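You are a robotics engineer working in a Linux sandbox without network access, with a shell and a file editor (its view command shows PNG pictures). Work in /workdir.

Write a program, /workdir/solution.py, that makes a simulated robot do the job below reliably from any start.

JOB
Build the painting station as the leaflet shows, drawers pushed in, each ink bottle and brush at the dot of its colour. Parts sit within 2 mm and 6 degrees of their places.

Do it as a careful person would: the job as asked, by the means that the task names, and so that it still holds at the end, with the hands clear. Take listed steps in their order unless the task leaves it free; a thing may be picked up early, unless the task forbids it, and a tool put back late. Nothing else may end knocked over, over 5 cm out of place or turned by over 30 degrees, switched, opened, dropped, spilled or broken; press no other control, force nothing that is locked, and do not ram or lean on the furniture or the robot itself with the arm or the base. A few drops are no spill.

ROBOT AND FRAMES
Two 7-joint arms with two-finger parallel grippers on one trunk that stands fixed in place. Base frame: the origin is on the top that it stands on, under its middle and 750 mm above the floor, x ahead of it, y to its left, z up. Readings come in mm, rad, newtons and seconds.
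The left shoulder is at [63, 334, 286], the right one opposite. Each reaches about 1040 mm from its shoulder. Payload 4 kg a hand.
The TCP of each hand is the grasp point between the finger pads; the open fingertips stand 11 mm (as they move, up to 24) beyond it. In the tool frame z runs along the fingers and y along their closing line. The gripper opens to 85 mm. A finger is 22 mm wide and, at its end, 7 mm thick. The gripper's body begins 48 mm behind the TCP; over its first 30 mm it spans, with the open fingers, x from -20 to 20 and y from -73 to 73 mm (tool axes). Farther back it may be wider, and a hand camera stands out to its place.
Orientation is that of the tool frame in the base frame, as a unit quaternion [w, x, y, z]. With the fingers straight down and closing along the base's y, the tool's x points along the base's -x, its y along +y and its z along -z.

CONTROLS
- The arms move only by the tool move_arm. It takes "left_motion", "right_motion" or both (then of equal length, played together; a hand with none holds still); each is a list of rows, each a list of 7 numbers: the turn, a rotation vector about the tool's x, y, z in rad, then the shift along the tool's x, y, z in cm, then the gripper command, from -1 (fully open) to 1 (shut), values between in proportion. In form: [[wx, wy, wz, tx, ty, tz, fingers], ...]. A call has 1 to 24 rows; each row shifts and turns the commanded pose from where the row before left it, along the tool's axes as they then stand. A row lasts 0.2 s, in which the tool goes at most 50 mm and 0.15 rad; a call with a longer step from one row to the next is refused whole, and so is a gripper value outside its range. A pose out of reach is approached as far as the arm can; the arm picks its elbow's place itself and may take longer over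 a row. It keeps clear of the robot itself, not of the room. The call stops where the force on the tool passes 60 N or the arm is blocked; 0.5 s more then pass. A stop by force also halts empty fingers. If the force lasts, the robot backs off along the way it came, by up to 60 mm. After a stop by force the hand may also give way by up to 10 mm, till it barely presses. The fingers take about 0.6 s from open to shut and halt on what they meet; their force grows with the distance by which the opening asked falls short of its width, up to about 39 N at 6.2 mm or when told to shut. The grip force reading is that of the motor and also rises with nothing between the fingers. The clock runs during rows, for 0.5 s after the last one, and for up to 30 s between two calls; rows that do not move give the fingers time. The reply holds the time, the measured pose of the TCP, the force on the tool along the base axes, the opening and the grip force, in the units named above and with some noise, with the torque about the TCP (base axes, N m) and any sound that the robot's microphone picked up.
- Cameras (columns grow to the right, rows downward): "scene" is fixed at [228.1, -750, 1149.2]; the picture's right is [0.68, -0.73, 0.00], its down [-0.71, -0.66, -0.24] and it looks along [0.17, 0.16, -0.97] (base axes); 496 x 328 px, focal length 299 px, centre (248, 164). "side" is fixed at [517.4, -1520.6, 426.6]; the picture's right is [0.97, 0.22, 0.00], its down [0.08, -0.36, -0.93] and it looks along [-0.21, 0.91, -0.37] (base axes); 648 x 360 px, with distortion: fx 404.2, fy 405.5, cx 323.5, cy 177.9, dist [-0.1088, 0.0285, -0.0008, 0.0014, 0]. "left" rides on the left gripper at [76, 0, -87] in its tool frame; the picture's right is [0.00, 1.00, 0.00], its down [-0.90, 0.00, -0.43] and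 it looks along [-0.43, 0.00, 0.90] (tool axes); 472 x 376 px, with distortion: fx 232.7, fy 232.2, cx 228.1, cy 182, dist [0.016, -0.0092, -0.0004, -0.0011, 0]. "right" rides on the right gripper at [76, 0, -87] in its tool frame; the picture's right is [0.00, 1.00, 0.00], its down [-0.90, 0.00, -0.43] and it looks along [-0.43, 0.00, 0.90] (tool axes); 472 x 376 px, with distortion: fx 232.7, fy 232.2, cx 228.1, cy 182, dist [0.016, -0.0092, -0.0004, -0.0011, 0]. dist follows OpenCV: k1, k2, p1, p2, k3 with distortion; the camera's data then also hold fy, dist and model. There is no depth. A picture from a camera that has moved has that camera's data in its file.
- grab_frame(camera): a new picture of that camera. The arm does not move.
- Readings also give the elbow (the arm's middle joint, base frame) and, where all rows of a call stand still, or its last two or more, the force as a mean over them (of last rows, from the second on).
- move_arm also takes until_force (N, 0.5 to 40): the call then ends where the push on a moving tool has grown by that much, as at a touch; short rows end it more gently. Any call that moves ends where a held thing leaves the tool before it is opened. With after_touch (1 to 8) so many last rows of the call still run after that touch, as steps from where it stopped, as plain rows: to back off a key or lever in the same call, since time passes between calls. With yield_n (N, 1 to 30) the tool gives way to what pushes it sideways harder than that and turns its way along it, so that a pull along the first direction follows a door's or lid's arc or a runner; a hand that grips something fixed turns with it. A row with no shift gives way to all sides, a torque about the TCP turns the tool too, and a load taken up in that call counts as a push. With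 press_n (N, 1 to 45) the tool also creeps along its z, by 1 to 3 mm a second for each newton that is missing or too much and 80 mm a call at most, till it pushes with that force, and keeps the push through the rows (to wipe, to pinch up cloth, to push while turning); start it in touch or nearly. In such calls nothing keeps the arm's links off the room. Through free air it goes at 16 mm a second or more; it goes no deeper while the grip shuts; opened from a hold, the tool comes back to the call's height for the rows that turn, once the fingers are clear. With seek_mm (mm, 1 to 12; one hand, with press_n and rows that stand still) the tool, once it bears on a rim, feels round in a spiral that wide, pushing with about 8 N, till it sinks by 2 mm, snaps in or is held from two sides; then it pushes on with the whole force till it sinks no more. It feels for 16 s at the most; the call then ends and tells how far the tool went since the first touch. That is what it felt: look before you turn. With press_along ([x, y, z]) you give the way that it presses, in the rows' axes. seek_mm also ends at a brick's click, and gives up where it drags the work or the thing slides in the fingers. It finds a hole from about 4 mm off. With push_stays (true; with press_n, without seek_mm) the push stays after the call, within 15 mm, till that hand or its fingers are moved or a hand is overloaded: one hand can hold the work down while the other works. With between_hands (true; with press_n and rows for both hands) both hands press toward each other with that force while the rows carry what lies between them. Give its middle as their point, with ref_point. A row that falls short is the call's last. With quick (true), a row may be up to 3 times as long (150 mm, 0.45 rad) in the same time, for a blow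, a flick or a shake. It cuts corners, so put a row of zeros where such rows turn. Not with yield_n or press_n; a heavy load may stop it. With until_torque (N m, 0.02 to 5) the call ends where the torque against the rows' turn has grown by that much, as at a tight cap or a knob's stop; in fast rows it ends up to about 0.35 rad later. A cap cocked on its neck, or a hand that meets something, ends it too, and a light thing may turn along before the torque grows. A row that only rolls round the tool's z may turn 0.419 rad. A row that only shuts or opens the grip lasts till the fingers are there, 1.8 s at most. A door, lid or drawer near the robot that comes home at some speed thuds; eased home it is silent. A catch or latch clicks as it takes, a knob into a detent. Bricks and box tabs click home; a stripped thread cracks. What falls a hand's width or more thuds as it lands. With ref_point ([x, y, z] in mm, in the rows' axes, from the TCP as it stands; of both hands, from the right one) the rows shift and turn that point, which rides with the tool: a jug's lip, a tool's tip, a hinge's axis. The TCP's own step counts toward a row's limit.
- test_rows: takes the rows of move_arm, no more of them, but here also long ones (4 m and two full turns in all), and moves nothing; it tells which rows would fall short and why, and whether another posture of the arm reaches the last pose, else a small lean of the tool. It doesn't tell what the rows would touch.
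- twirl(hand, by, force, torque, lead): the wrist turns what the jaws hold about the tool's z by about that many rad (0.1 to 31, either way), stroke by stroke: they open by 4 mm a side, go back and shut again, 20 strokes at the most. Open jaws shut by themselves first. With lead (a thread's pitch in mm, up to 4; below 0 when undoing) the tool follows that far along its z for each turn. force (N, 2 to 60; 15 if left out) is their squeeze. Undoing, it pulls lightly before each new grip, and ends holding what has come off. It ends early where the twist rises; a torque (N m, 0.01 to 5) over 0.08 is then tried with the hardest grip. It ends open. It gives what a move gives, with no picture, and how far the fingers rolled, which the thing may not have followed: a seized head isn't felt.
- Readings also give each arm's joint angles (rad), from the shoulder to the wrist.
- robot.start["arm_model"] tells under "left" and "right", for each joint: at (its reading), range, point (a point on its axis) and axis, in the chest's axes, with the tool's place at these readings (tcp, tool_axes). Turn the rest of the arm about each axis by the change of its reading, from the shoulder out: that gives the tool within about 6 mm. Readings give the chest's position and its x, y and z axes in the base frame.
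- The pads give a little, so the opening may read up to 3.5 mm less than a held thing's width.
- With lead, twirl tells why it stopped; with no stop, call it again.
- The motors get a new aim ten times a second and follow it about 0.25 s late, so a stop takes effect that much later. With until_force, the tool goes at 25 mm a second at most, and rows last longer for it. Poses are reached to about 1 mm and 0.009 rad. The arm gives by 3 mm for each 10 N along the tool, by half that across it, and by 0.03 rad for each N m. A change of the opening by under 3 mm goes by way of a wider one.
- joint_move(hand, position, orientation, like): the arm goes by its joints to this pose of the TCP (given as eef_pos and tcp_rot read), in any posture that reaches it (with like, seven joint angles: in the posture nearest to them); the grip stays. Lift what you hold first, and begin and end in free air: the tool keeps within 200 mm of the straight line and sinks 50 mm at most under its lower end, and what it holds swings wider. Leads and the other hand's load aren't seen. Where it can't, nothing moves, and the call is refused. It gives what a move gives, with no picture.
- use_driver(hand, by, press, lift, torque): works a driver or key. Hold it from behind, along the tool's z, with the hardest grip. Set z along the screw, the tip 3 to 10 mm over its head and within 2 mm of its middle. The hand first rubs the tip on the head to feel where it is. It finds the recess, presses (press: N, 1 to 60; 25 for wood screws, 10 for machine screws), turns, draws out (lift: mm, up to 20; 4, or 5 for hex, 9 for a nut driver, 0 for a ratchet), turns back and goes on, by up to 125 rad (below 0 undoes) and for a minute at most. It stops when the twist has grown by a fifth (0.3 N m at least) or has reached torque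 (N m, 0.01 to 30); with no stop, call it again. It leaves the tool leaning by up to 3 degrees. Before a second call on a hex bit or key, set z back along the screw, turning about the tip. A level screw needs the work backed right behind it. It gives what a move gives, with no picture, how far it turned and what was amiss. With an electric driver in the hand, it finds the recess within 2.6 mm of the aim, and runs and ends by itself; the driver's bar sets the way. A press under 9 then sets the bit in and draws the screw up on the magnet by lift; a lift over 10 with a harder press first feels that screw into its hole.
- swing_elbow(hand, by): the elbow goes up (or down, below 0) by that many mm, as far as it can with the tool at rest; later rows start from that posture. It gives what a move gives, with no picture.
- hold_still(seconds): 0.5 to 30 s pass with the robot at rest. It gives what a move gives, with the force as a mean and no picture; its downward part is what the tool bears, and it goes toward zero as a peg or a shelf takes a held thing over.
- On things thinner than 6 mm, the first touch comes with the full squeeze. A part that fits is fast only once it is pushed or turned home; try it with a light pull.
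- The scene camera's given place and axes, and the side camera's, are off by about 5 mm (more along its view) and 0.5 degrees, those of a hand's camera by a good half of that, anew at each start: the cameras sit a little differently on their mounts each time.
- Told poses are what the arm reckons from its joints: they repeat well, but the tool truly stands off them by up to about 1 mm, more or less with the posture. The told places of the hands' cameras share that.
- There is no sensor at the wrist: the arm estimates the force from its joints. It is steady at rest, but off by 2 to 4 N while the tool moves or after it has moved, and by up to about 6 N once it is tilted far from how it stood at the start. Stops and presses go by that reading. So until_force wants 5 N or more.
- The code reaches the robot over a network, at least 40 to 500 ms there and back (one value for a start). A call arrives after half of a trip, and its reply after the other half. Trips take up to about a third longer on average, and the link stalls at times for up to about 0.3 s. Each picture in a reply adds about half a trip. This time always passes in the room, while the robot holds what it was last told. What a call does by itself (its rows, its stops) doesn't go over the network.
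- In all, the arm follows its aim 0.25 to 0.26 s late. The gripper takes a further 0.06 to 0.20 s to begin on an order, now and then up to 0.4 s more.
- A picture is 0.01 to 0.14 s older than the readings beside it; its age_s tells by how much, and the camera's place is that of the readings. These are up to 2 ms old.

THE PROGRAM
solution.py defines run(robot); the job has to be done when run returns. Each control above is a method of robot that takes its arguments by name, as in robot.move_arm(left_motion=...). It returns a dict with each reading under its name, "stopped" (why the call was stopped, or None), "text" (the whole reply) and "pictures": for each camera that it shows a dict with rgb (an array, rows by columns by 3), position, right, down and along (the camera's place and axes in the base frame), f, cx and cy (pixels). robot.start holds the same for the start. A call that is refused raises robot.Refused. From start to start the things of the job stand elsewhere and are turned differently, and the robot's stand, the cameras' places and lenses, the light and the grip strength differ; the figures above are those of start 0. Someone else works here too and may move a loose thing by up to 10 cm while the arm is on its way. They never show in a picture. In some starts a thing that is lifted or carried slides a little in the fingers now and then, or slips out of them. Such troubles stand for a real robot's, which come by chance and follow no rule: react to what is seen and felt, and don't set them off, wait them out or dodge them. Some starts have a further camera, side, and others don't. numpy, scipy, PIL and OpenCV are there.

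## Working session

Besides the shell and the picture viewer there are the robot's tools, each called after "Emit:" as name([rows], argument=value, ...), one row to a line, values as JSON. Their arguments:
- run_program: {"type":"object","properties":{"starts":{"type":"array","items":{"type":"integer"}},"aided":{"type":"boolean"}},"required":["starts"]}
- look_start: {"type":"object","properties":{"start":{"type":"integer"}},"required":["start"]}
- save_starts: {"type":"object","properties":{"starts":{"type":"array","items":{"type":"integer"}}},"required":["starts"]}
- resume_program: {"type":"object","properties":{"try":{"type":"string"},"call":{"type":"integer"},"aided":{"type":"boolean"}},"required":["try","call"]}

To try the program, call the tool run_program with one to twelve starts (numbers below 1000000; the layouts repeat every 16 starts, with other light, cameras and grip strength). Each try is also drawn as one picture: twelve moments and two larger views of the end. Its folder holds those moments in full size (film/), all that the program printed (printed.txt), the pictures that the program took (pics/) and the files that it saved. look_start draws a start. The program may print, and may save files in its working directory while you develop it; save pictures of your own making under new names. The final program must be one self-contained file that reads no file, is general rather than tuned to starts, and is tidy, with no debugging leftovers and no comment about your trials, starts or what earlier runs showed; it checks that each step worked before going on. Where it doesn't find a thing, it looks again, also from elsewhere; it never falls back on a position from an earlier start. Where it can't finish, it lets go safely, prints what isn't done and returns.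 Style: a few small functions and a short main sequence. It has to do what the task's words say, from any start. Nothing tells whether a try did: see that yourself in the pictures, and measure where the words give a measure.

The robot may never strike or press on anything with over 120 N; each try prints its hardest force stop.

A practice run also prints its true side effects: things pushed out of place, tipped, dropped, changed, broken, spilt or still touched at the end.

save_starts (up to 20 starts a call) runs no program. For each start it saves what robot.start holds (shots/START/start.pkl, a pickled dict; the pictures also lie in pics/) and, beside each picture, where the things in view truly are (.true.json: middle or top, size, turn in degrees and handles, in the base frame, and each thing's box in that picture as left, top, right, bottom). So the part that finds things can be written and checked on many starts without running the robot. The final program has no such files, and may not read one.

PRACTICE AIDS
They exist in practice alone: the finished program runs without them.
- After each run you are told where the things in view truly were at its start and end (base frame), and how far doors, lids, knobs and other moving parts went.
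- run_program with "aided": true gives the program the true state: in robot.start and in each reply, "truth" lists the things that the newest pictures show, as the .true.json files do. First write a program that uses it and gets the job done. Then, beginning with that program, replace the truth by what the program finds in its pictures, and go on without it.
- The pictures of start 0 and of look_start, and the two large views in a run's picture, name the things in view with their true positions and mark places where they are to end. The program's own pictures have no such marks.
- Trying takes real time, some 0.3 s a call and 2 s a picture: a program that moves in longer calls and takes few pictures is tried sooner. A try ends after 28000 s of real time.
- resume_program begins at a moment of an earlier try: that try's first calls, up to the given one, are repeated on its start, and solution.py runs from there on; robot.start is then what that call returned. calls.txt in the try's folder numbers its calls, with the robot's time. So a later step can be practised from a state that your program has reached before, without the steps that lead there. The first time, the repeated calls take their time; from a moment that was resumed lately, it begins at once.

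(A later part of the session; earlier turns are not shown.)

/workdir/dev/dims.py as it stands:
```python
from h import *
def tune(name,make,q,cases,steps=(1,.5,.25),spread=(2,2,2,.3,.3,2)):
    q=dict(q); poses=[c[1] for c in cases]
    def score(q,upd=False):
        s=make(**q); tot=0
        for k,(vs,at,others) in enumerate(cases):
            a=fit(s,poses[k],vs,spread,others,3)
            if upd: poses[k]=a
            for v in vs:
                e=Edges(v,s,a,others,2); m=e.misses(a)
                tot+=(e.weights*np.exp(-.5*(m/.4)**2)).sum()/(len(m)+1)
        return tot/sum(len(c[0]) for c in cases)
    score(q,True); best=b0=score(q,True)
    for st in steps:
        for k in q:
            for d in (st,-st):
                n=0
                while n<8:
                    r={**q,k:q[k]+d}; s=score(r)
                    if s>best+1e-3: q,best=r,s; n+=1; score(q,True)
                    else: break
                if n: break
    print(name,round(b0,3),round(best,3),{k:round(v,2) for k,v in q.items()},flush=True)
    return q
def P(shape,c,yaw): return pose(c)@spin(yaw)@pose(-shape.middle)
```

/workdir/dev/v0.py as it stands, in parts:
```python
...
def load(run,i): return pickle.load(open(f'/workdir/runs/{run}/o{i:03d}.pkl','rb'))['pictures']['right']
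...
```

```bash
cd /workdir && cat src/c_vision.py src/d_find.py
```

```text
# ---------------------------------------------------------------- measuring in pictures

def camera_pose(picture):
    axes = np.array([picture['right'], picture['down'], picture['along']], float).T
    return pose(picture['position'], Rotation.from_matrix(axes).as_rotvec(degrees=True))


class Camera:
    """Where the hand camera sits on the tool: as the robot tells it, and as measured."""

    def __init__(self, tool, picture):
        self.told = inv(tool) @ camera_pose(picture)
        self.mount = self.told
        self.mat = np.array([.08, .2, .12])

    @property
    def dark(self):
        """The brightness below which differences are mostly grain."""
        return .06 * float(self.mat[1])


class View:
    """One picture of the hand camera, in linear light."""

    def __init__(self, camera, picture, opening):
        self.camera, self.picture = camera, picture
        self.tool = camera_pose(picture) @ inv(camera.told)
        self.image = (np.asarray(picture['rgb'], np.float32) / 255) ** 2.2
        self.free = np.zeros(self.image.shape[:2], np.float32)
        self.free[4:-4, 4:-4] = 1
        for solid in fingers(opening):
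            corners = Shape([solid], spacing=6).points
            pixels = self.project(carry(self.tool, corners))
            cv2.fillConvexPoly(self.free, cv2.convexHull(pixels[pixels[:, 0] > -900].round().astype(np.int32)), 0)
        self.free = cv2.erode(self.free, np.ones((3, 3)))

    @property
    def eye(self):
        return self.tool @ self.camera.mount

    def project(self, points):
        """Pixels of these points; those far outside the field of view get -999."""
        lens = self.picture
        k1, k2, p1, p2, k3 = lens.get('dist', [0] * 5)
        local = carry(inv(self.eye), points)
        x, y = (local[..., k] / np.maximum(local[..., 2], 1) for k in (0, 1))
        r = x * x + y * y
        bulge = 1 + r * (k1 + r * (k2 + r * k3))
        u = lens['f'] * (x * bulge + 2 * p1 * x * y + p2 * (r + 2 * x * x)) + lens['cx']
        v = lens.get('fy', lens['f']) * (y * bulge + 2 * p2 * x * y + p1 * (r + 2 * y * y)) + lens['cy']
        return np.where((r < 3.5)[..., None], np.stack([u, v], -1), -999)

    def shows(self, points, others):
        """Which points lie in the picture, covered neither by the fingers nor by one of the others."""
        shown = sample(self.free, self.project(points)) > .99
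        for other, there in others:
            if shown.any():
                shown[shown] = ~other.hides(there, self.eye[:3, 3], points[shown])
        return shown


def sample(image, pixels):
    grid = np.asarray(pixels, np.float32)
    if grid.size == 0:
        return np.zeros(grid.shape[:-1] + image.shape[2:], np.float32)
    values = cv2.remap(image, grid.reshape(len(grid), -1, 2), None, cv2.INTER_LINEAR)
    return values.reshape(grid.shape[:-1] + image.shape[2:])


class Edges:
    """The edge points of a shape that a view shows, each paired with an edge in the picture."""

    def __init__(self, view, shape, at, others, reach):
        shown, rim = shape.outline(at, view.eye[:3, 3])
        points = carry(at, shape.points[shown])
        keep = view.shows(points, others)
        shown, rim, points = shown[keep], rim[keep], points[keep]
        pixels = view.project(points)
        along = view.project(points + shape.tangents[shown] @ at[:3, :3].T) - pixels
        outward = view.project(points + (shape.left + shape.right)[shown] @ at[:3, :3].T) - pixels
        self.view, self.points = view, shape.points[shown]
        self.normals = unit(along)[:, ::-1] * (1, -1)
        self.outward = np.sign((outward * self.normals).sum(1)) * rim
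        offsets, self.weights = self.search(pixels, unit(along), reach)
        self.found = pixels + self.normals * offsets[:, None]

    def search(self, pixels, along, reach):
        """For each pixel the offset to a near and clear change of colour across the edge, and its weight."""
        steps = np.arange(-reach - 1, reach + 1.1, .5)
        grid = pixels[:, None] + self.normals[:, None] * steps[:, None]
        profile = sum(sample(self.view.image, grid + along[:, None] * side) for side in (-1, 0, 1)) / 3
        change, dark = profile[:, 2:] - profile[:, :-2], self.view.camera.dark
        slope = norm(change / (profile.mean(1, keepdims=True) + dark), axis=2)
        contrast = norm(change / (profile[:, 1:-1] + dark), axis=2)[:, 1:-1]
        before, here, after = slope[:, :-2], slope[:, 1:-1], slope[:, 2:]
        offsets = steps[2:-2] + .25 * (before - after) / np.minimum(before - 2 * here + after, -1e-9)
        weights = np.clip((contrast - .08) / .2, 0, 1) * (here >= before) * (here > after)
        best = (weights * np.minimum(contrast, .8) * np.exp(-2 * (steps[2:-2] / reach) ** 2)).argmax(1)
        rows = np.arange(len(best))
        return np.clip(offsets[rows, best], -reach, reach), weights[rows, best]

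    def misses(self, at):
        return ((self.view.project(carry(at, self.points)) - self.found) * self.normals).sum(1)


def agreement(shape, at, views, others=(), slack=1):
    """The share of the shape's visible edges that the pictures confirm."""
    edges = [Edges(view, shape, at, others, 2) for view in views]
    hits = np.concatenate([np.sqrt(e.weights) * np.exp(-.5 * (e.misses(at) / slack) ** 2) for e in edges])
    return hits.sum() / (len(hits) + 6)


def adjust(pair_edges, misses, spread, reach, x=None):
    """Robust least squares for numbers x of the given spread, pairing the edges anew as they come closer."""
    spread = np.array(spread, float)
    x = np.zeros(len(spread)) if x is None else x
    for size in np.maximum(reach * np.array([1, .7, .5, .3, .2, 0]), 2).round():
        edges = pair_edges(x, size)
        weights, miss = np.concatenate([e.weights for e in edges]), misses(x, edges)
        slopes = np.stack([(misses(x + nudge, edges) - miss) / .01 for nudge in np.eye(len(x)) * .01], 1)
        step = 0 * x
        for scale in np.array([.6, .4, .25, .25]) * size:
            trust = slopes.T * weights / (1 + ((miss + slopes @ step) / scale) ** 2) / (.3 * size) ** 2
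            step = -np.linalg.solve(trust @ slopes + np.diag(spread ** -2), trust @ miss + x / spread ** 2)
        x = x + step
    return x


def fit(shape, start, views, spread, others=(), reach=6, pivot=None, guess=(0,) * 6):
    """Moves a shape onto its edges; `spread` is how far it may well be off, along and about the axes of `pivot`."""
    pivot = pose(carry(start, shape.middle)) if pivot is None else pivot

    def moved(x):
        return pivot @ pose(x[:3], x[3:6]) @ inv(pivot) @ start

    def misses(x, edges):
        return np.concatenate([e.misses(moved(x)) + e.outward * x[6] for e in edges])

    return moved(adjust(lambda x, size: [Edges(view, shape, moved(x), others, size) for view in views],
                        misses, (*spread, .25), reach, np.array([*guess, 0.])))


def calibrate(camera, views, base):
    """Measures the camera's mount from views of the base that differ by a roll of the wrist."""
    def moved(x):
        camera.mount = camera.told @ pose(x[:3], x[3:6])
        return pose((*x[6:8], 0)) @ base @ pose(turn=x[8:])

    def misses(x, edges):
        at = moved(x)
        return np.concatenate([e.misses(at) for e in edges])

    return moved(adjust(lambda x, size: [Edges(view, BASE, moved(x), (), size) for view in views],
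                        misses, (2, 2, 4, .2, .2, .2, 10, 10, .3, .3, 3), 14))


# ---------------------------------------------------------------- finding things

# The range of each colour in log(R/G), log(B/G) and log G, taken relative to the green mat.
COLOURS = {'mat': ((-.3, .3), (-.2, .2), (-2.5, 1)), 'grey': ((.85, 1.1), (.18, .6), (-2, 1.5)),
           'wood': ((.8, 1.45), (-.45, 0), (.2, 2.5)), 'walnut': ((1.4, 1.9), (-.65, 0), (-4.2, -.4)),
           'yellow': ((.8, 1.55), (-9, -1), (-.6, 2.5)), 'orange': ((1.95, 3), (-9, -.55), (-1.6, 1.5)),
           'purple': ((1.4, 2.1), (1.4, 2.6), (-4, 1)), 'teal': ((-9, -.4), (.3, .7), (-3, 2)),
           'red': ((2.45, 9), (-.5, .45), (-5, -.3)), 'blue': ((-.7, 1), (1, 1.8), (-4, .5))}
CHANNEL = {name: k for k, name in enumerate(COLOURS)}
TABLE, MAT, HOLDER, ON_BASE = 0, 9, 13, 25


def mat_colour(views):
    pixels = np.concatenate([view.image[view.free > 0] for view in views])
    red, green, blue = pixels.T
    on_mat = (green > 1.5 * red) & (green > 1.2 * blue) & (green > .02)
    if on_mat.mean() < .02:
        raise Trouble('the mat is not in view')
    return np.median(pixels[on_mat], 0)


def likeness(view, pixels):
    """How like each of the colours these pixel values are."""
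    red, green, blue = np.moveaxis(np.log((pixels + 1e-3) / view.camera.mat), -1, 0)
    tint = np.stack([red - green, blue - green, green], -1)[..., None, :]
    low, high = np.array(list(COLOURS.values()), np.float32).transpose(2, 0, 1)
    return np.exp(-.5 * (((tint - np.clip(tint, low, high)) / (.14, .14, .3)) ** 2).sum(-1))


def colour_match(shape, at, views, others=()):
    """How well the shape's coloured spots show in the views."""
    channels = np.array([CHANNEL[colour] for colour, _ in shape.colours])
    spots, values = carry(at, [spot for _, spot in shape.colours]), []
    for view in views:
        keep = view.shows(spots, others)
        alike = likeness(view, sample(view.image, view.project(spots[keep])))
        values += list(alike[np.arange(len(alike)), channels[keep]])
    return sum(values) / (len(values) + .5)


def rest_on(shape, turned, height):
    """The pose in which a shape, so turned and with its middle over the origin, rests at this height."""
    return pose((*-carry(turned, shape.middle)[:2], height - carry(turned, shape.corners)[:, 2].min())) @ turned


def levelled(shape, at):
    """The pose set flat on each surface that the thing may lie on; none if it leans."""
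    up = at[:3, np.abs(at[2, :3]).argmax()]
    up = up * np.sign(up[2])
    if shape.round and abs(at[2, 2]) < .7:
        up = unit(UP - at[:3, 2] * at[2, 2])
    middle = pose(carry(at, shape.middle))
    flat = middle @ tip_over(up, UP) @ inv(middle) @ at
    foot = carry(flat, shape.corners)[:, 2].min()
    return [raised(flat, z - foot) for z in (TABLE, MAT, HOLDER, ON_BASE) if abs(z - foot) < 3 and angle(up, UP) < 4]


def score(shape, at, views, others):
    """From 0 to 1, how well the edges and colours in the views bear out this pose."""
    return agreement(shape, at, views, others) * min(1, .25 + 1.25 * colour_match(shape, at, views, others))


def locate(shape, guess, views, others, off=3, reach=3):
    """The pose of a resting thing near the guess, flat if that explains the views as well, and its score."""
    views = [view for view in views if view.shows(carry(guess, shape.points[::8]), ()).any()]
    if not views:
        return guess, 0
    free = fit(shape, guess, views, (off, off, 3, 8, 8, 2 * off), others, 1.7 * reach)
    starts = [(at, wide * reach) for at in levelled(shape, guess) for wide in (1, 2)]
    starts += [(at, 3) for at in levelled(shape, free)]
    flats = [fit(shape, at, views, (off, off, .4, .2, .2, 2 * off), others, size) for at, size in starts]
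    best = max(((at, score(shape, at, views, others)) for at in flats), key=lambda pair: pair[1], default=(free, 0))
    value = score(shape, free, views, others)
    return (free, value) if value > best[1] + (.05 if np.abs(free[2, :3]).max() < .9975 else .2) else best


def clashes(shape, at, others):
    """Whether the core of a shape at this pose would lie inside one of the others."""
    core = carry(at, shape.middle + .35 * (shape.points[::4] - shape.middle))
    return any(other.holds(carry(inv(there), core), 1.5).mean() > .3 for other, there in others)


class Chart:
    """What several views show of a stretch of the table, mapped onto level planes."""
    CELL = 3

    def __init__(self, views, xs, ys):
        self.views = views
        self.grid = np.mgrid[xs[0]:xs[1]:self.CELL, ys[0]:ys[1]:self.CELL, 0:1.][..., 0].transpose(1, 2, 0)
        self.tints = [likeness(view, cv2.GaussianBlur(view.image, (0, 0), .6)).astype(np.float32) for view in views]
        self.spots, self.edges, self.votes = map(functools.cache, (self.spots, self.edges, self.votes))

    def merged(self, height, maps):
        """The mean of the views' maps, each counted where its view shows the plane."""
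        seen = [sample(view.free, view.project(self.grid + UP * height))[..., None] for view in self.views]
        total = sum(weight * values for weight, values in zip(seen, maps)) / (sum(seen) + .3)
        return np.ascontiguousarray(np.moveaxis(total, -1, 0))

    def colours(self, height):
        return self.merged(height, (sample(tint, view.project(self.grid + UP * height))
                                    for view, tint in zip(self.views, self.tints)))

    def spots(self, height):
        """How far each colour stands out from its surroundings."""
        return [plane - .9 * cv2.blur(plane, (21, 21)) for plane in self.colours(height)]

    def edges(self, height):
        """Edge strength times the cosine and the sine of twice the edge's direction."""
        fine, maps = cv2.resize(self.grid, None, fx=2, fy=2) + UP * height, []
        for view in self.views:
            flat = np.log(sample(view.image, view.project(fine)) + view.camera.dark)
            dx, dy = (cv2.Sobel(flat, -1, *order, scale=.25) for order in ((0, 1), (1, 0)))
            field = np.stack([(dy * dy - dx * dx).sum(2), -2 * (dx * dy).sum(2)], -1)
            field /= (dx * dx + dy * dy).sum(2, keepdims=True) + .06
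            maps.append(cv2.resize(cv2.GaussianBlur(field, (0, 0), .8), self.grid.shape[1::-1]))
        return self.merged(height, maps)

    def find_mat(self):
        green = (self.colours(MAT)[CHANNEL['mat']] > .5).astype(np.uint8)
        green = cv2.morphologyEx(green, cv2.MORPH_OPEN, np.ones((5, 5)))
        middle, sides, yaw = cv2.minAreaRect(self.grid[green > 0, :2].astype(np.float32))
        return holder_shape(*np.add(sides, self.CELL), MAT), pose((*middle, 0)) @ spin(yaw)

    def add(self, total, values, point, weight):
        """Adds to each cell the value that lies at the offset `point` from it."""
        (i, j), (rows, columns) = np.round(point[:2] / self.CELL).astype(int), total.shape
        total[max(0, -i):rows - max(0, i), max(0, -j):columns - max(0, j)] += \
            np.float32(weight) * values[max(0, i):rows - max(0, -i), max(0, j):columns - max(0, -j)]

    def votes(self, shape, rest, height):
        """The poses in which the shape, resting so, best explains the edges and colours, with their votes."""
        at = rest_on(shape, shape.rests[rest], height)
        shown = shape.outline(at, UP * 900)[0]
        shown = shown[np.abs(shape.tangents[shown] @ at[2, :3]) < .2]
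        shown = shown[np.linspace(0, len(shown) - 1, min(len(shown), 48)).astype(int)]
        size = norm(carry(at, shape.corners)[:, :2], axis=1).max()
        share = min(.6, size / 50)
        yaws = np.linspace(0, 360, 1 if shape.round and rest == 0 else int(size * 1.3), endpoint=False)
        totals = np.zeros((len(yaws), *self.grid.shape[:2]), np.float32)
        for yaw, total in zip(yaws, totals):
            turned = spin(yaw) @ at
            for point, (x, y, _) in zip(carry(turned, shape.points[shown]), shape.tangents[shown] @ turned[:3, :3].T):
                for values, weight in zip(self.edges(3 * round(point[2] / 3)), (x * x - y * y, 2 * x * y)):
                    self.add(total, values, point, weight * share / len(shown))
            for colour, spot in shape.colours:
                point = carry(turned, spot)
                self.add(total, self.spots(3 * round(point[2] / 3))[CHANNEL[colour]], point,
                         (1 - share) / len(shape.colours))
        best = cv2.GaussianBlur(totals.max(0), (0, 0), .3 if share > .3 else 1.2)
        peaks = sorted(zip(*np.nonzero(best == cv2.dilate(best, np.ones((7, 7))))), key=lambda cell: -best[cell])
        return [(best[cell], pose(self.grid[cell]) @ spin(yaws[totals[:, cell[0], cell[1]].argmax()]) @ at)
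                for cell in peaks[:30]]

    def find(self, shape, others, mat, heights=(TABLE, MAT + 2)):
        """The pose of a thing of this shape that is none of the others, or None."""
        def possible(at):
            middle, low = carry(at, shape.middle), carry(at, shape.corners)[:, 2].min() < MAT / 2
            beyond = (np.abs(carry(inv(mat[1]), middle)) - mat[0].corners.max(0))[:2].max()
            return ((beyond > -shape.radius / 2 if low else beyond < shape.radius / 4)
                    and middle[0] < carry(mat[1], mat[0].corners)[:, 0].max() + 22 and not clashes(shape, at, others))

        best, found = .5, None
        for rest in range(len(shape.rests)):
            votes = sorted((vote for z in heights for vote in self.votes(shape, rest, z)), key=lambda vote: -vote[0])
            for guess in itertools.islice((at for _, at in votes if possible(at)), 6):
                at, value = locate(shape, guess, self.views, others)
                self.log.append((round(float(value), 2), rest, carry(at, shape.middle).round(), round(float(colour_match(shape, at, self.views, others)), 2)))
                if value > best and possible(at):
                    best, found = value, at
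                if best > .85:
                    break
            if best > .72:
                break
        return found
```

```bash
cd /workdir && cat dev/h.py dev/lib0.py dev/t6.py
```

```text
import sys, glob, pickle, types, time, os
import numpy as np, cv2
sys.path.insert(0,'/workdir')
from tools import mont
np.set_printoptions(precision=2,suppress=True,linewidth=170)
def build():
    src=''.join(open(f).read() for f in sorted(glob.glob('/workdir/src/?_*.py')))
    t='/workdir/dev/sol%d.tmp'%os.getpid(); open(t,'w').write(src); os.replace(t,'/workdir/dev/sol.py')
build()
sys.path.insert(0,'/workdir/dev')
from sol import *
import sol
RUNS=sorted(glob.glob('/workdir/runs/012_start*'))+['/workdir/runs/010_start98','/workdir/runs/010_start100','/workdir/runs/011_start96']
def tool_of(o):
    q=o['right_tcp_rot']; return pose(o['right_eef_pos'],Rotation.from_quat([*q[1:],q[0]]).as_rotvec(degrees=True))
def rd(run,i): return pickle.load(open(f'{run}/o{i:03d}.pkl','rb'))
def loadrun(run,ids):
    os_=[rd(run,i) for i in ids]
    st=pickle.load(open('/workdir/shots/1/start.pkl','rb'))
    cam=Camera(tool_of(os_[0]['last']),os_[0]['pictures']['right']) if 'last' in os_[0] else Camera(tool_of(st),st['pictures']['right'])
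    return cam,[View(cam,o['pictures']['right'],o['last']['right_width'] if 'last' in o else 85) for o in os_]
def draw(view,items,s=3,box=None,others=()):
    im=np.ascontiguousarray(np.asarray(view.picture['rgb'])[...,::-1]); im=(255*(im/255)**.75).astype(np.uint8)
    im=cv2.resize(im,None,fx=s,fy=s,interpolation=cv2.INTER_CUBIC)
    m=cv2.resize(view.free,None,fx=s,fy=s,interpolation=cv2.INTER_NEAREST); im[cv2.Canny((m*255).astype(np.uint8),50,100)>0]=(255,128,0)
    for shape,at in items:
        e=Edges(view,shape,at,[o for o in list(items)+list(others) if o[1] is not at],2); px=view.project(carry(at,e.points)); ok=(abs(e.misses(at))<.8)&(e.weights>.1)
        for p,k in zip(px,ok): cv2.circle(im,tuple(int(v) for v in (((p+.5)*s-.5)*16).round()),14 if s>2 else 8,(255,255,255) if k else (0,0,255),-1,16,4)
    if box is not None:
        c=view.project(np.array(box[0],float)); r=box[1]; im=cv2.getRectSubPix(im,(2*r*s,2*r*s),tuple(float(v) for v in (c+.5)*s))
    return im
KIND={'station base':BASE,'station upright':UPRIGHT,'bottle deck':DECK,'little drawer':DRAWER,'rail post':POST,'brush rail':RAIL,'water pot':POT}
for k in INKS: KIND[k+' ink bottle']=bottle_shape(k)
KIND['red mop brush']=brush_shape('red')
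def tpose(t):
    s=KIND[t['name']]; return pose(t['centre'])@spin(t['yaw'])@pose(-s.middle)
import numpy as np, pickle, os, time
from scipy.spatial.transform import Rotation as Rot
np.set_printoptions(precision=2,suppress=True,linewidth=170)
def Rq(q): return Rot.from_quat([q[1],q[2],q[3],q[0]]).as_matrix()
DOWN=np.diag([-1.,1,-1])
def Rz(a): return Rot.from_euler('z',a,degrees=True).as_matrix()
def Ry(a): return Rot.from_euler('y',a,degrees=True).as_matrix()
def Rx(a): return Rot.from_euler('x',a,degrees=True).as_matrix()
CAMP=np.array([76.,0,-87]); CAMA=np.array([-0.4306,0,0.9025])
class Arm:
    n=0
    def __init__(s,robot,h='right'):
        s.r=robot; s.h=h; s.grip=-1; s.upd(robot.start); s.cp=s.p.copy(); s.cR=s.R.copy()
    def upd(s,o):
        s.o=o; s.p=np.array(o[s.h+'_eef_pos']); s.R=Rq(o[s.h+'_tcp_rot']); return o
    def rows(s,p,R,step=45,turn=0.14):
        p0=s.cp; R0=s.cR
        w=Rot.from_matrix(R0.T@R).as_rotvec(); d=np.array(p)-p0
        n=max(1,int(np.ceil(max(np.linalg.norm(d)/step,np.linalg.norm(w)/turn))))
        out=[]
        for i in range(n):
            Ri=R0@Rot.from_rotvec(w*i/n).as_matrix()
            out.append([*map(float,w/n),*map(float,Ri.T@d/n/10),s.grip])
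        s.cp=np.array(p,float); s.cR=R
        return out
    def go(s,p,R=None,step=45,**k):
        R=s.cR if R is None else R
        rows=s.rows(p,R,step)
        for i in range(0,len(rows),24):
            o=s.upd(s.r.move_arm(**{s.h+'_motion':rows[i:i+24]},**k))
        if o['stopped'] or np.linalg.norm(s.p-p)>3:
            print('go',s.h,np.round(p,1),'->',s.p,o['stopped'],o[s.h+'_joint angles']); s.cp=s.p.copy(); s.cR=s.R.copy()
        return o
    def err(s): return s.p-s.cp, np.degrees(Rot.from_matrix(s.R@s.cR.T).as_rotvec())
    def width(s,w):
        s.grip=float(np.clip(1-w/42.5,-1,1)); return s.go(s.cp)
    def look(s,target,dist,R):
        cam=np.array(target)-R@CAMA*dist
        s.go(cam-R@CAMP,R)
        return s.snap()
    def snap(s,cam=None):
        o=s.r.grab_frame(camera=cam or s.h); o['last']=s.o
        pickle.dump(o,open('o%03d.pkl'%Arm.n,'wb')); Arm.n+=1
        return o
def ik(p,R):
    w=np.array(p)-309*R[:,2]-[60,-330,286]; d=np.linalg.norm(w); r=np.hypot(*w[:2])
    j1=np.arctan2(w[1],w[0])+np.arcsin(24.9/r)*SG
    j4=np.arccos(np.clip((d*d-420.8**2-314.3**2)/(2*420.8*314.3),-1,1))
    j2=np.arctan2(r,w[2])-np.arctan2(314.3*np.sin(j4),420.8+314.3*np.cos(j4))
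    M=Rot.from_euler('ZY',[j1,j2+j4]).as_matrix().T@R@Rz(180)
    a,b,c=Rot.from_matrix(M).as_euler('ZYZ')
    return [j1,j2,0,j4,-a,b,-c]
SG=0.25
def jm(s,p,R):
    q=Rot.from_matrix(R).as_quat(); t=s.o['time']; like=ik(p,R); w=time.time()
    o=s.upd(s.r.joint_move(hand=s.h,position=[float(x) for x in p],orientation=[float(q[3]),*map(float,q[:3])],like=[float(x) for x in like]))
    s.cp=np.array(p,float); s.cR=R

    return o
Arm.jm=jm
from dims import *
M=pickle.load(open('mounts.pkl','rb'))
B=brush_shape('blue')
ORDER=[('station base',BASE),('rack',RACK),('block',BLOCK)]+[('station upright',UPRIGHT)]*3+[(k,v) for k,v in KIND.items() if 'bottle' in k or 'pot' in k or 'brush' in k]+[('blue',B)]+[('little drawer',DRAWER)]*2+[('rail post',POST)]*2
for run in RUNS[int(sys.argv[1])::int(sys.argv[2])]:
    t0=time.time()
    cam,V=loadrun(run,range(8)); cam.mount=M[run]; T=rd(run,8)['truth']; cam.mat=mat_colour(V)
    ch=Chart(V,(100,620),(-1170,-130)); others=[]; out=[]; mat=ch.find_mat()
    for n,s in ORDER:
        ch.log=[]; at=ch.find(s,others,mat); L=sorted(ch.log,key=lambda l:-l[0])
        if at is None: out.append(f'\n  MISS {n} {L[:2]}\n'); continue
        c=carry(at,s.middle); others.append((s,at)); tt=[t for t in T if t['name']==n]
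        wrong=max([(l[0],l[3]) for l in L if all(norm(l[2]-t['centre'])>12 for t in tt) and norm(l[2]-c)>12]+[(0,0)])
        e=min([norm(c-t['centre']) for t in tt]) if tt else 0
        if L[0][0]<.72 or L[0][0]-wrong[0]<.2 or e>2.5 or not levelled(s,at): out.append(f"{n.split()[0 if 'ink' in n else -1][:3]} {L[0][0]*100:.0f}c{L[0][3]*100:.0f}/{wrong[0]*100:.0f}c{wrong[1]*100:.0f}"+(f' ERR{e:.1f}' if e>2.2 else '')+('' if levelled(s,at) else ' lean'))
    print(run[-3:],round(time.time()-t0),', '.join(out),flush=True)
```

View /workdir/start0/pics/000_scene.png

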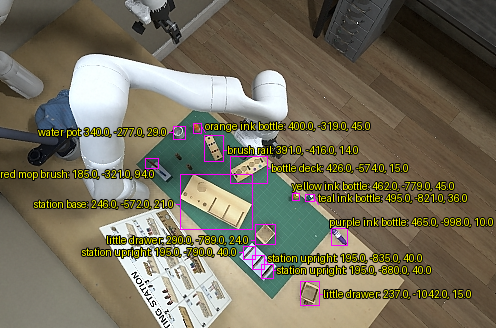

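```bash
cd /workdir && cat solution.py; ls runs; ls runs/013_start7 runs/013_start7/*/ | head -80; python - <<'E'
import pickle,numpy as np
np.set_printoptions(precision=2,suppress=True,linewidth=170)
for s in range(16):
    st=pickle.load(open(f'shots/{s}/start.pkl','rb'))
    m=st['arm_model']['right']
    print(s,np.array(m['point'][0]),np.array(m['point'][1]),st['chest position'],np.array(st['chest axes']).ravel(),st['right_eef_pos'],st['left_eef_pos'], np.array(st['pictures']['scene']['position']))
print(st.keys()); print(m)
E
```

```text
import numpy as np, pickle, os, time
from scipy.spatial.transform import Rotation as Rot
np.set_printoptions(precision=2,suppress=True,linewidth=170)
def Rq(q): return Rot.from_quat([q[1],q[2],q[3],q[0]]).as_matrix()
DOWN=np.diag([-1.,1,-1])
def Rz(a): return Rot.from_euler('z',a,degrees=True).as_matrix()
def Ry(a): return Rot.from_euler('y',a,degrees=True).as_matrix()
def Rx(a): return Rot.from_euler('x',a,degrees=True).as_matrix()
CAMP=np.array([76.,0,-87]); CAMA=np.array([-0.4306,0,0.9025])
class Arm:
    n=0
    def __init__(s,robot,h='right'):
        s.r=robot; s.h=h; s.grip=-1; s.upd(robot.start); s.cp=s.p.copy(); s.cR=s.R.copy()
    def upd(s,o):
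        s.o=o; s.p=np.array(o[s.h+'_eef_pos']); s.R=Rq(o[s.h+'_tcp_rot']); return o
    def rows(s,p,R,step=45,turn=0.14):
        p0=s.cp; R0=s.cR
        w=Rot.from_matrix(R0.T@R).as_rotvec(); d=np.array(p)-p0
        n=max(1,int(np.ceil(max(np.linalg.norm(d)/step,np.linalg.norm(w)/turn))))
        out=[]
        for i in range(n):
            Ri=R0@Rot.from_rotvec(w*i/n).as_matrix()
            out.append([*map(float,w/n),*map(float,Ri.T@d/n/10),s.grip])
        s.cp=np.array(p,float); s.cR=R
        return out
    def go(s,p,R=None,step=45,**k):
        R=s.cR if R is None else R
        rows=s.rows(p,R,step)
        for i in range(0,len(rows),24):
            o=s.upd(s.r.move_arm(**{s.h+'_motion':rows[i:i+24]},**k))
        if o['stopped'] or np.linalg.norm(s.p-p)>3:
            print('go',s.h,np.round(p,1),'->',s.p,o['stopped'],o[s.h+'_joint angles']); s.cp=s.p.copy(); s.cR=s.R.copy()
        return o
    def err(s): return s.p-s.cp, np.degrees(Rot.from_matrix(s.R@s.cR.T).as_rotvec())
    def width(s,w):
        s.grip=float(np.clip(1-w/42.5,-1,1)); return s.go(s.cp)
    def look(s,target,dist,R):
        cam=np.array(target)-R@CAMA*dist
        s.go(cam-R@CAMP,R)
        return s.snap()
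    def snap(s,cam=None):
        o=s.r.grab_frame(camera=cam or s.h); o['last']=s.o
        pickle.dump(o,open('o%03d.pkl'%Arm.n,'wb')); Arm.n+=1
        return o
def ik(p,R):
    w=np.array(p)-309*R[:,2]-[60,-330,286]; d=np.linalg.norm(w); r=np.hypot(*w[:2])
    j1=np.arctan2(w[1],w[0])+np.arcsin(24.9/r)*SG
    j4=np.arccos(np.clip((d*d-420.8**2-314.3**2)/(2*420.8*314.3),-1,1))
    j2=np.arctan2(r,w[2])-np.arctan2(314.3*np.sin(j4),420.8+314.3*np.cos(j4))
    M=Rot.from_euler('ZY',[j1,j2+j4]).as_matrix().T@R@Rz(180)
    a,b,c=Rot.from_matrix(M).as_euler('ZYZ')
    return [j1,j2,0,j4,-a,b,-c]
SG=0.25
def jm(s,p,R):
    q=Rot.from_matrix(R).as_quat(); t=s.o['time']; like=ik(p,R); w=time.time()
    o=s.upd(s.r.joint_move(hand=s.h,position=[float(x) for x in p],orientation=[float(q[3]),*map(float,q[:3])],like=[float(x) for x in like]))
    s.cp=np.array(p,float); s.cR=R

    return o
Arm.jm=jm
def run(robot):
    a=Arm(robot); l=Arm(robot,'left')
    def go(p,R):
        a.go(p,R)
        if abs(a.o['right_joint angles'][2])>.5: a.jm(p,R)
    l.go(l.p+[0,250,0])
    a.go([a.p[0],a.p[1],350]); go([330,-680,320],Rz(90)@DOWN); go([400,-500,300],Rz(180)@DOWN)
    def side(name,t,yaw,tilt,dist,near=True):
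        T=[x for x in a.snap('scene')['truth'] if x['name']==name]
        R=Rz(yaw)@Ry(-tilt)@DOWN; cam=np.array(t)-R@CAMA*dist; p=cam-R@CAMP
        print(Arm.n,name,[x['centre'] for x in T],p,np.round(ik(p,R),2))
        a.go([a.cp[0],a.cp[1],260]); go([p[0],p[1],260],R); a.go(p); a.snap()
    side('orange ink bottle',[482,-278,50],180,45,115)
    side('water pot',[363,-488,30],190,35,135)
    side('rail post',[270,-350,60],180,45,115)
    R=Rz(180)@Ry(-50)@DOWN
    a.go([a.cp[0],a.cp[1],120]); a.go([250,-340,150],R); print(Arm.n); a.snap()
    a.go([225,-340,130],R); a.snap(); a.go([225,-340,85],R); a.snap(); a.go([260,-340,150])
    a.go([300,-340,260]); go([330,-785,260],Rz(150)@Ry(-20)@DOWN)
    side('little drawer',[329,-785,24],151,30,135)
    a.go([a.cp[0],a.cp[1],260]); go([330,-785,260],Rz(100)@DOWN)
    side('station upright',[195,-880,45],90,35,125)
    a.go([a.cp[0],a.cp[1],260]); go([330,-600,300],Rz(180)@DOWN)
    R=Rz(180)@Ry(-35)@DOWN
    go([240,-321,240],R); a.width(25); a.go([215,-321,170]); a.go([185,-321,128],step=15); print(Arm.n,'brush'); a.snap(); a.width(0); print(a.o['right_width']); a.snap()
    a.go([185,-321,165],step=10); a.snap(); a.go([300,-321,260]); a.snap(); a.go([420,-400,200]); a.snap()
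    RL=np.array([[0,0,1.],[-1,0,0],[0,-1,0]]).T
    q=Rot.from_matrix(RL).as_quat()
    o=robot.joint_move(hand='left',position=[400,-100,200],orientation=[q[3],*q[:3]]); l.upd(o); l.cp=l.p.copy(); l.cR=l.R.copy(); l.go([412,-192,200],RL)
    a.go([420,-400,340]); a.go([412,-240,340]); a.snap('left'); a.go([412,-240,300]); a.snap('left')
002_start3
003_start1
004_start1
005_start1
006_start1
007_start1
008_start1
009_start1
010_start100
010_start101
010_start96
010_start98
011_start96
012_start101
012_start102
012_start103
012_start104
012_start105
012_start106
012_start107
012_start108
012_start109
012_start110
012_start97
012_start99
013_start7
runs/013_start7:
calls.txt
film
film.png
o000.pkl
o001.pkl
o002.pkl
o003.pkl
o004.pkl
o005.pkl
o006.pkl
o007.pkl
o008.pkl
o009.pkl
o010.pkl
o011.pkl
o012.pkl
o013.pkl
o014.pkl
o015.pkl
o016.pkl
o017.pkl
o018.pkl
o019.pkl
pics
printed.txt
solution.py

runs/013_start7/film/:
00_0s.png
01_12s.png
02_12s.png
03_21s.png
04_27s.png
05_32s.png
06_42s.png
07_44s.png
08_56s.png
09_67s.png
10_76s.png
11_81s.png

runs/013_start7/pics/:
000_left.json
000_left.png
000_right.json
000_right.png
000_scene.json
000_scene.png
000_side.json
000_side.png
008_scene.json
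008_scene.png
012_right.json
012_right.png
013_scene.json
013_scene.png
018_right.json
018_right.png
019_scene.json
019_scene.png
023_right.json
023_right.png
027_right.json
027_right.png
029_right.json
029_right.png
031_right.json
031_right.png
036_scene.json
036_scene.png
040_right.json
040_right.png
044_scene.json
044_scene.png
048_right.json
048_right.png
059_right.json
059_right.png
061_right.json
0 [  60.  -330.  -128.3] [  58.6 -335.2    0. ] [-0.2, -0.0, 285.8] [1. 0. 0. 0. 1. 0. 0. 0. 1.] [463.0, -593.8, 282.3] [536.7, -88.5, 269.6] [ 228.1 -750.  1149.2]
1 [  60.  -330.  -128.3] [  54.9 -331.5    0. ] [-0.1, -0.1, 285.8] [1. 0. 0. 0. 1. 0. 0. 0. 1.] [68.4, -805.6, 259.8] [538.6, -72.8, 311.1] [ 577.2 -539.2 1131.8]
2 [  60.  -330.  -128.3] [  55. -332.    0.] [-0.2, 0.0, 285.7] [ 1. -0.  0.  0.  1.  0.  0.  0.  1.] [69.4, -805.5, 296.8] [369.4, -74.8, 337.0] [ 482.8 -481.9 1139.1]
3 [  60.  -330.  -128.3] [  54.9 -331.7    0. ] [0.2, 0.2, 285.8] [1. 0. 0. 0. 1. 0. 0. 0. 1.] [68.6, -805.6, 291.5] [535.0, -93.3, 267.6] [ 656.2 -525.4 1065.6]
4 [  60.  -330.  -128.3] [  57.9 -335.     0. ] [0.0, -0.0, 285.8] [ 1. -0.  0.  0.  1.  0.  0.  0.  1.] [394.9, -614.6, 341.4] [452.8, -74.1, 360.4] [ 696.4 -548.  1090.7]
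5 [  60.  -330.  -128.3] [  54.9 -331.6    0. ] [0.1, -0.1, 285.9] [1. 0. 0. 0. 1. 0. 0. 0. 1.] [69.5, -679.1, 359.6] [458.3, -27.6, 359.9] [ 746.8 -289.7 1444.3]
6 [  60.  -330.  -128.3] [  54.7 -330.8    0. ] [-0.0, -0.0, 285.7] [ 1. -0.  0.  0.  1.  0.  0.  0.  1.] [62.3, -676.9, 318.1] [452.0, -84.2, 309.6] [ 268.5 -486.4 1093.7]
7 [  60.  -330.  -128.3] [  55.1 -332.3    0. ] [0.1, 0.1, 285.8] [ 1. -0.  0.  0.  1.  0.  0.  0.  1.] [206.0, -781.3, 266.0] [369.8, -71.2, 340.2] [ 682.3 -379.6 1071.7]
8 [  60.  -330.  -128.3] [  54.7 -330.9    0. ] [-0.0, -0.1, 285.7] [ 1. -0.  0.  0.  1.  0.  0.  0.  1.] [67.4, -805.1, 253.4] [451.5, -89.8, 288.9] [ 518.1 -633.7 1103.9]
9 [  60.  -330.  -128.3] [  58.8 -335.2    0. ] [0.1, 0.0, 285.8] [ 1. -0.  0.  0.  1.  0.  0.  0.  1.] [451.5, -573.1, 290.5] [459.7, -8.0, 361.1] [ 684.  -437.9 1478.9]
10 [  60.  -330.  -128.3] [  56.2 -333.8    0. ] [0.1, -0.0, 285.9] [ 1. -0.  0.  0.  1.  0.  0.  0.  1.] [168.2, -662.7, 334.2] [459.9, -15.9, 360.4] [ 715.2 -603.9 1167.1]
11 [  60.  -330.  -128.3] [  58.9 -335.3    0. ] [-0.0, -0.0, 285.8] [ 1. -0.  0.  0.  1.  0.  0.  0.  1.] [476.4, -574.6, 257.2] [369.5, -70.6, 360.7] [ 627.5 -482.5 1105.1]
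12 [  60.  -330.  -128.3] [  62.1 -335.     0. ] [-0.0, 0.1, 285.9] [ 1. -0.  0.  0.  1.  0.  0.  0.  1.] [415.9, -468.3, 282.8] [452.2, -83.7, 255.2] [ 584.5 -475.4 1083.4]
13 [  60.  -330.  -128.3] [  55.5 -333.     0. ] [-0.1, -0.1, 285.8] [ 1. -0.  0.  0.  1.  0.  0.  0.  1.] [206.8, -781.5, 274.2] [459.7, -26.3, 360.1] [ 665.4 -152.7 1054.1]
14 [  60.  -330.  -128.3] [  55.5 -333.     0. ] [0.1, -0.1, 285.8] [ 1. -0.  0.  0.  1.  0.  0.  0.  1.] [168.8, -662.3, 336.4] [451.6, -86.9, 270.5] [ 609.5 -306.7 1083.4]
15 [  60.  -330.  -128.3] [  60.1 -335.4    0. ] [0.2, 0.0, 285.8] [ 1. -0.  0.  0.  1.  0.  0.  0.  1.] [379.3, -512.1, 315.5] [541.8, -45.6, 324.8] [ 612.8 -677.7 1090.1]
dict_keys(['stopped', 'text', 'time', 'left_eef_pos', 'left_tcp_rot', 'left_ft_force', 'left_ft_torque', 'left_width', 'left_finger_force', 'left_joint angles', 'left_elbow', 'right_eef_pos', 'right_tcp_rot', 'right_ft_force', 'right_ft_torque', 'right_width', 'right_finger_force', 'right_joint angles', 'right_elbow', 'chest position', 'chest axes', 'pictures', 'arm_model'])
{'at': [0.01326, 0.15673, 0.63478, 1.68651, -0.09687, 1.3268, -2.5028], 'range': [[-3.05433, 3.05433], [-2.19911, 2.19911], [-3.05433, 3.05433], [0.03491, 2.53073], [-3.05433, 3.05433], [-2.04204, 2.04204], [-3.05433, 3.05433]], 'point': [[60.0, -330.0, -128.3], [60.1, -335.4, 0.0], [93.0, -341.3, 207.8], [129.5, -335.7, 415.0], [295.7, -451.1, 364.7], [378.4, -512.3, 339.3], [379.0, -512.3, 171.9]], 'axis': [[0.0, 0.0, 1.0], [-0.0132, 0.9999, 0.0], [-0.1561, -0.0021, -0.9877], [0.575, 0.8129, -0.0926], [-0.7797, 0.5788, 0.239], [0.5963, 0.8028, 0.0014], [-0.0029, 0.0005, 1.0]], 'slides': [False, False, False, False, False, False, False], 'tcp': [379.4, -512.3, 29.8], 'tool_axes': [[-1.0, 0.0001, -0.0029], [0.0001, 1.0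, -0.0005], [0.0029, -0.0005, -1.0]]}
```

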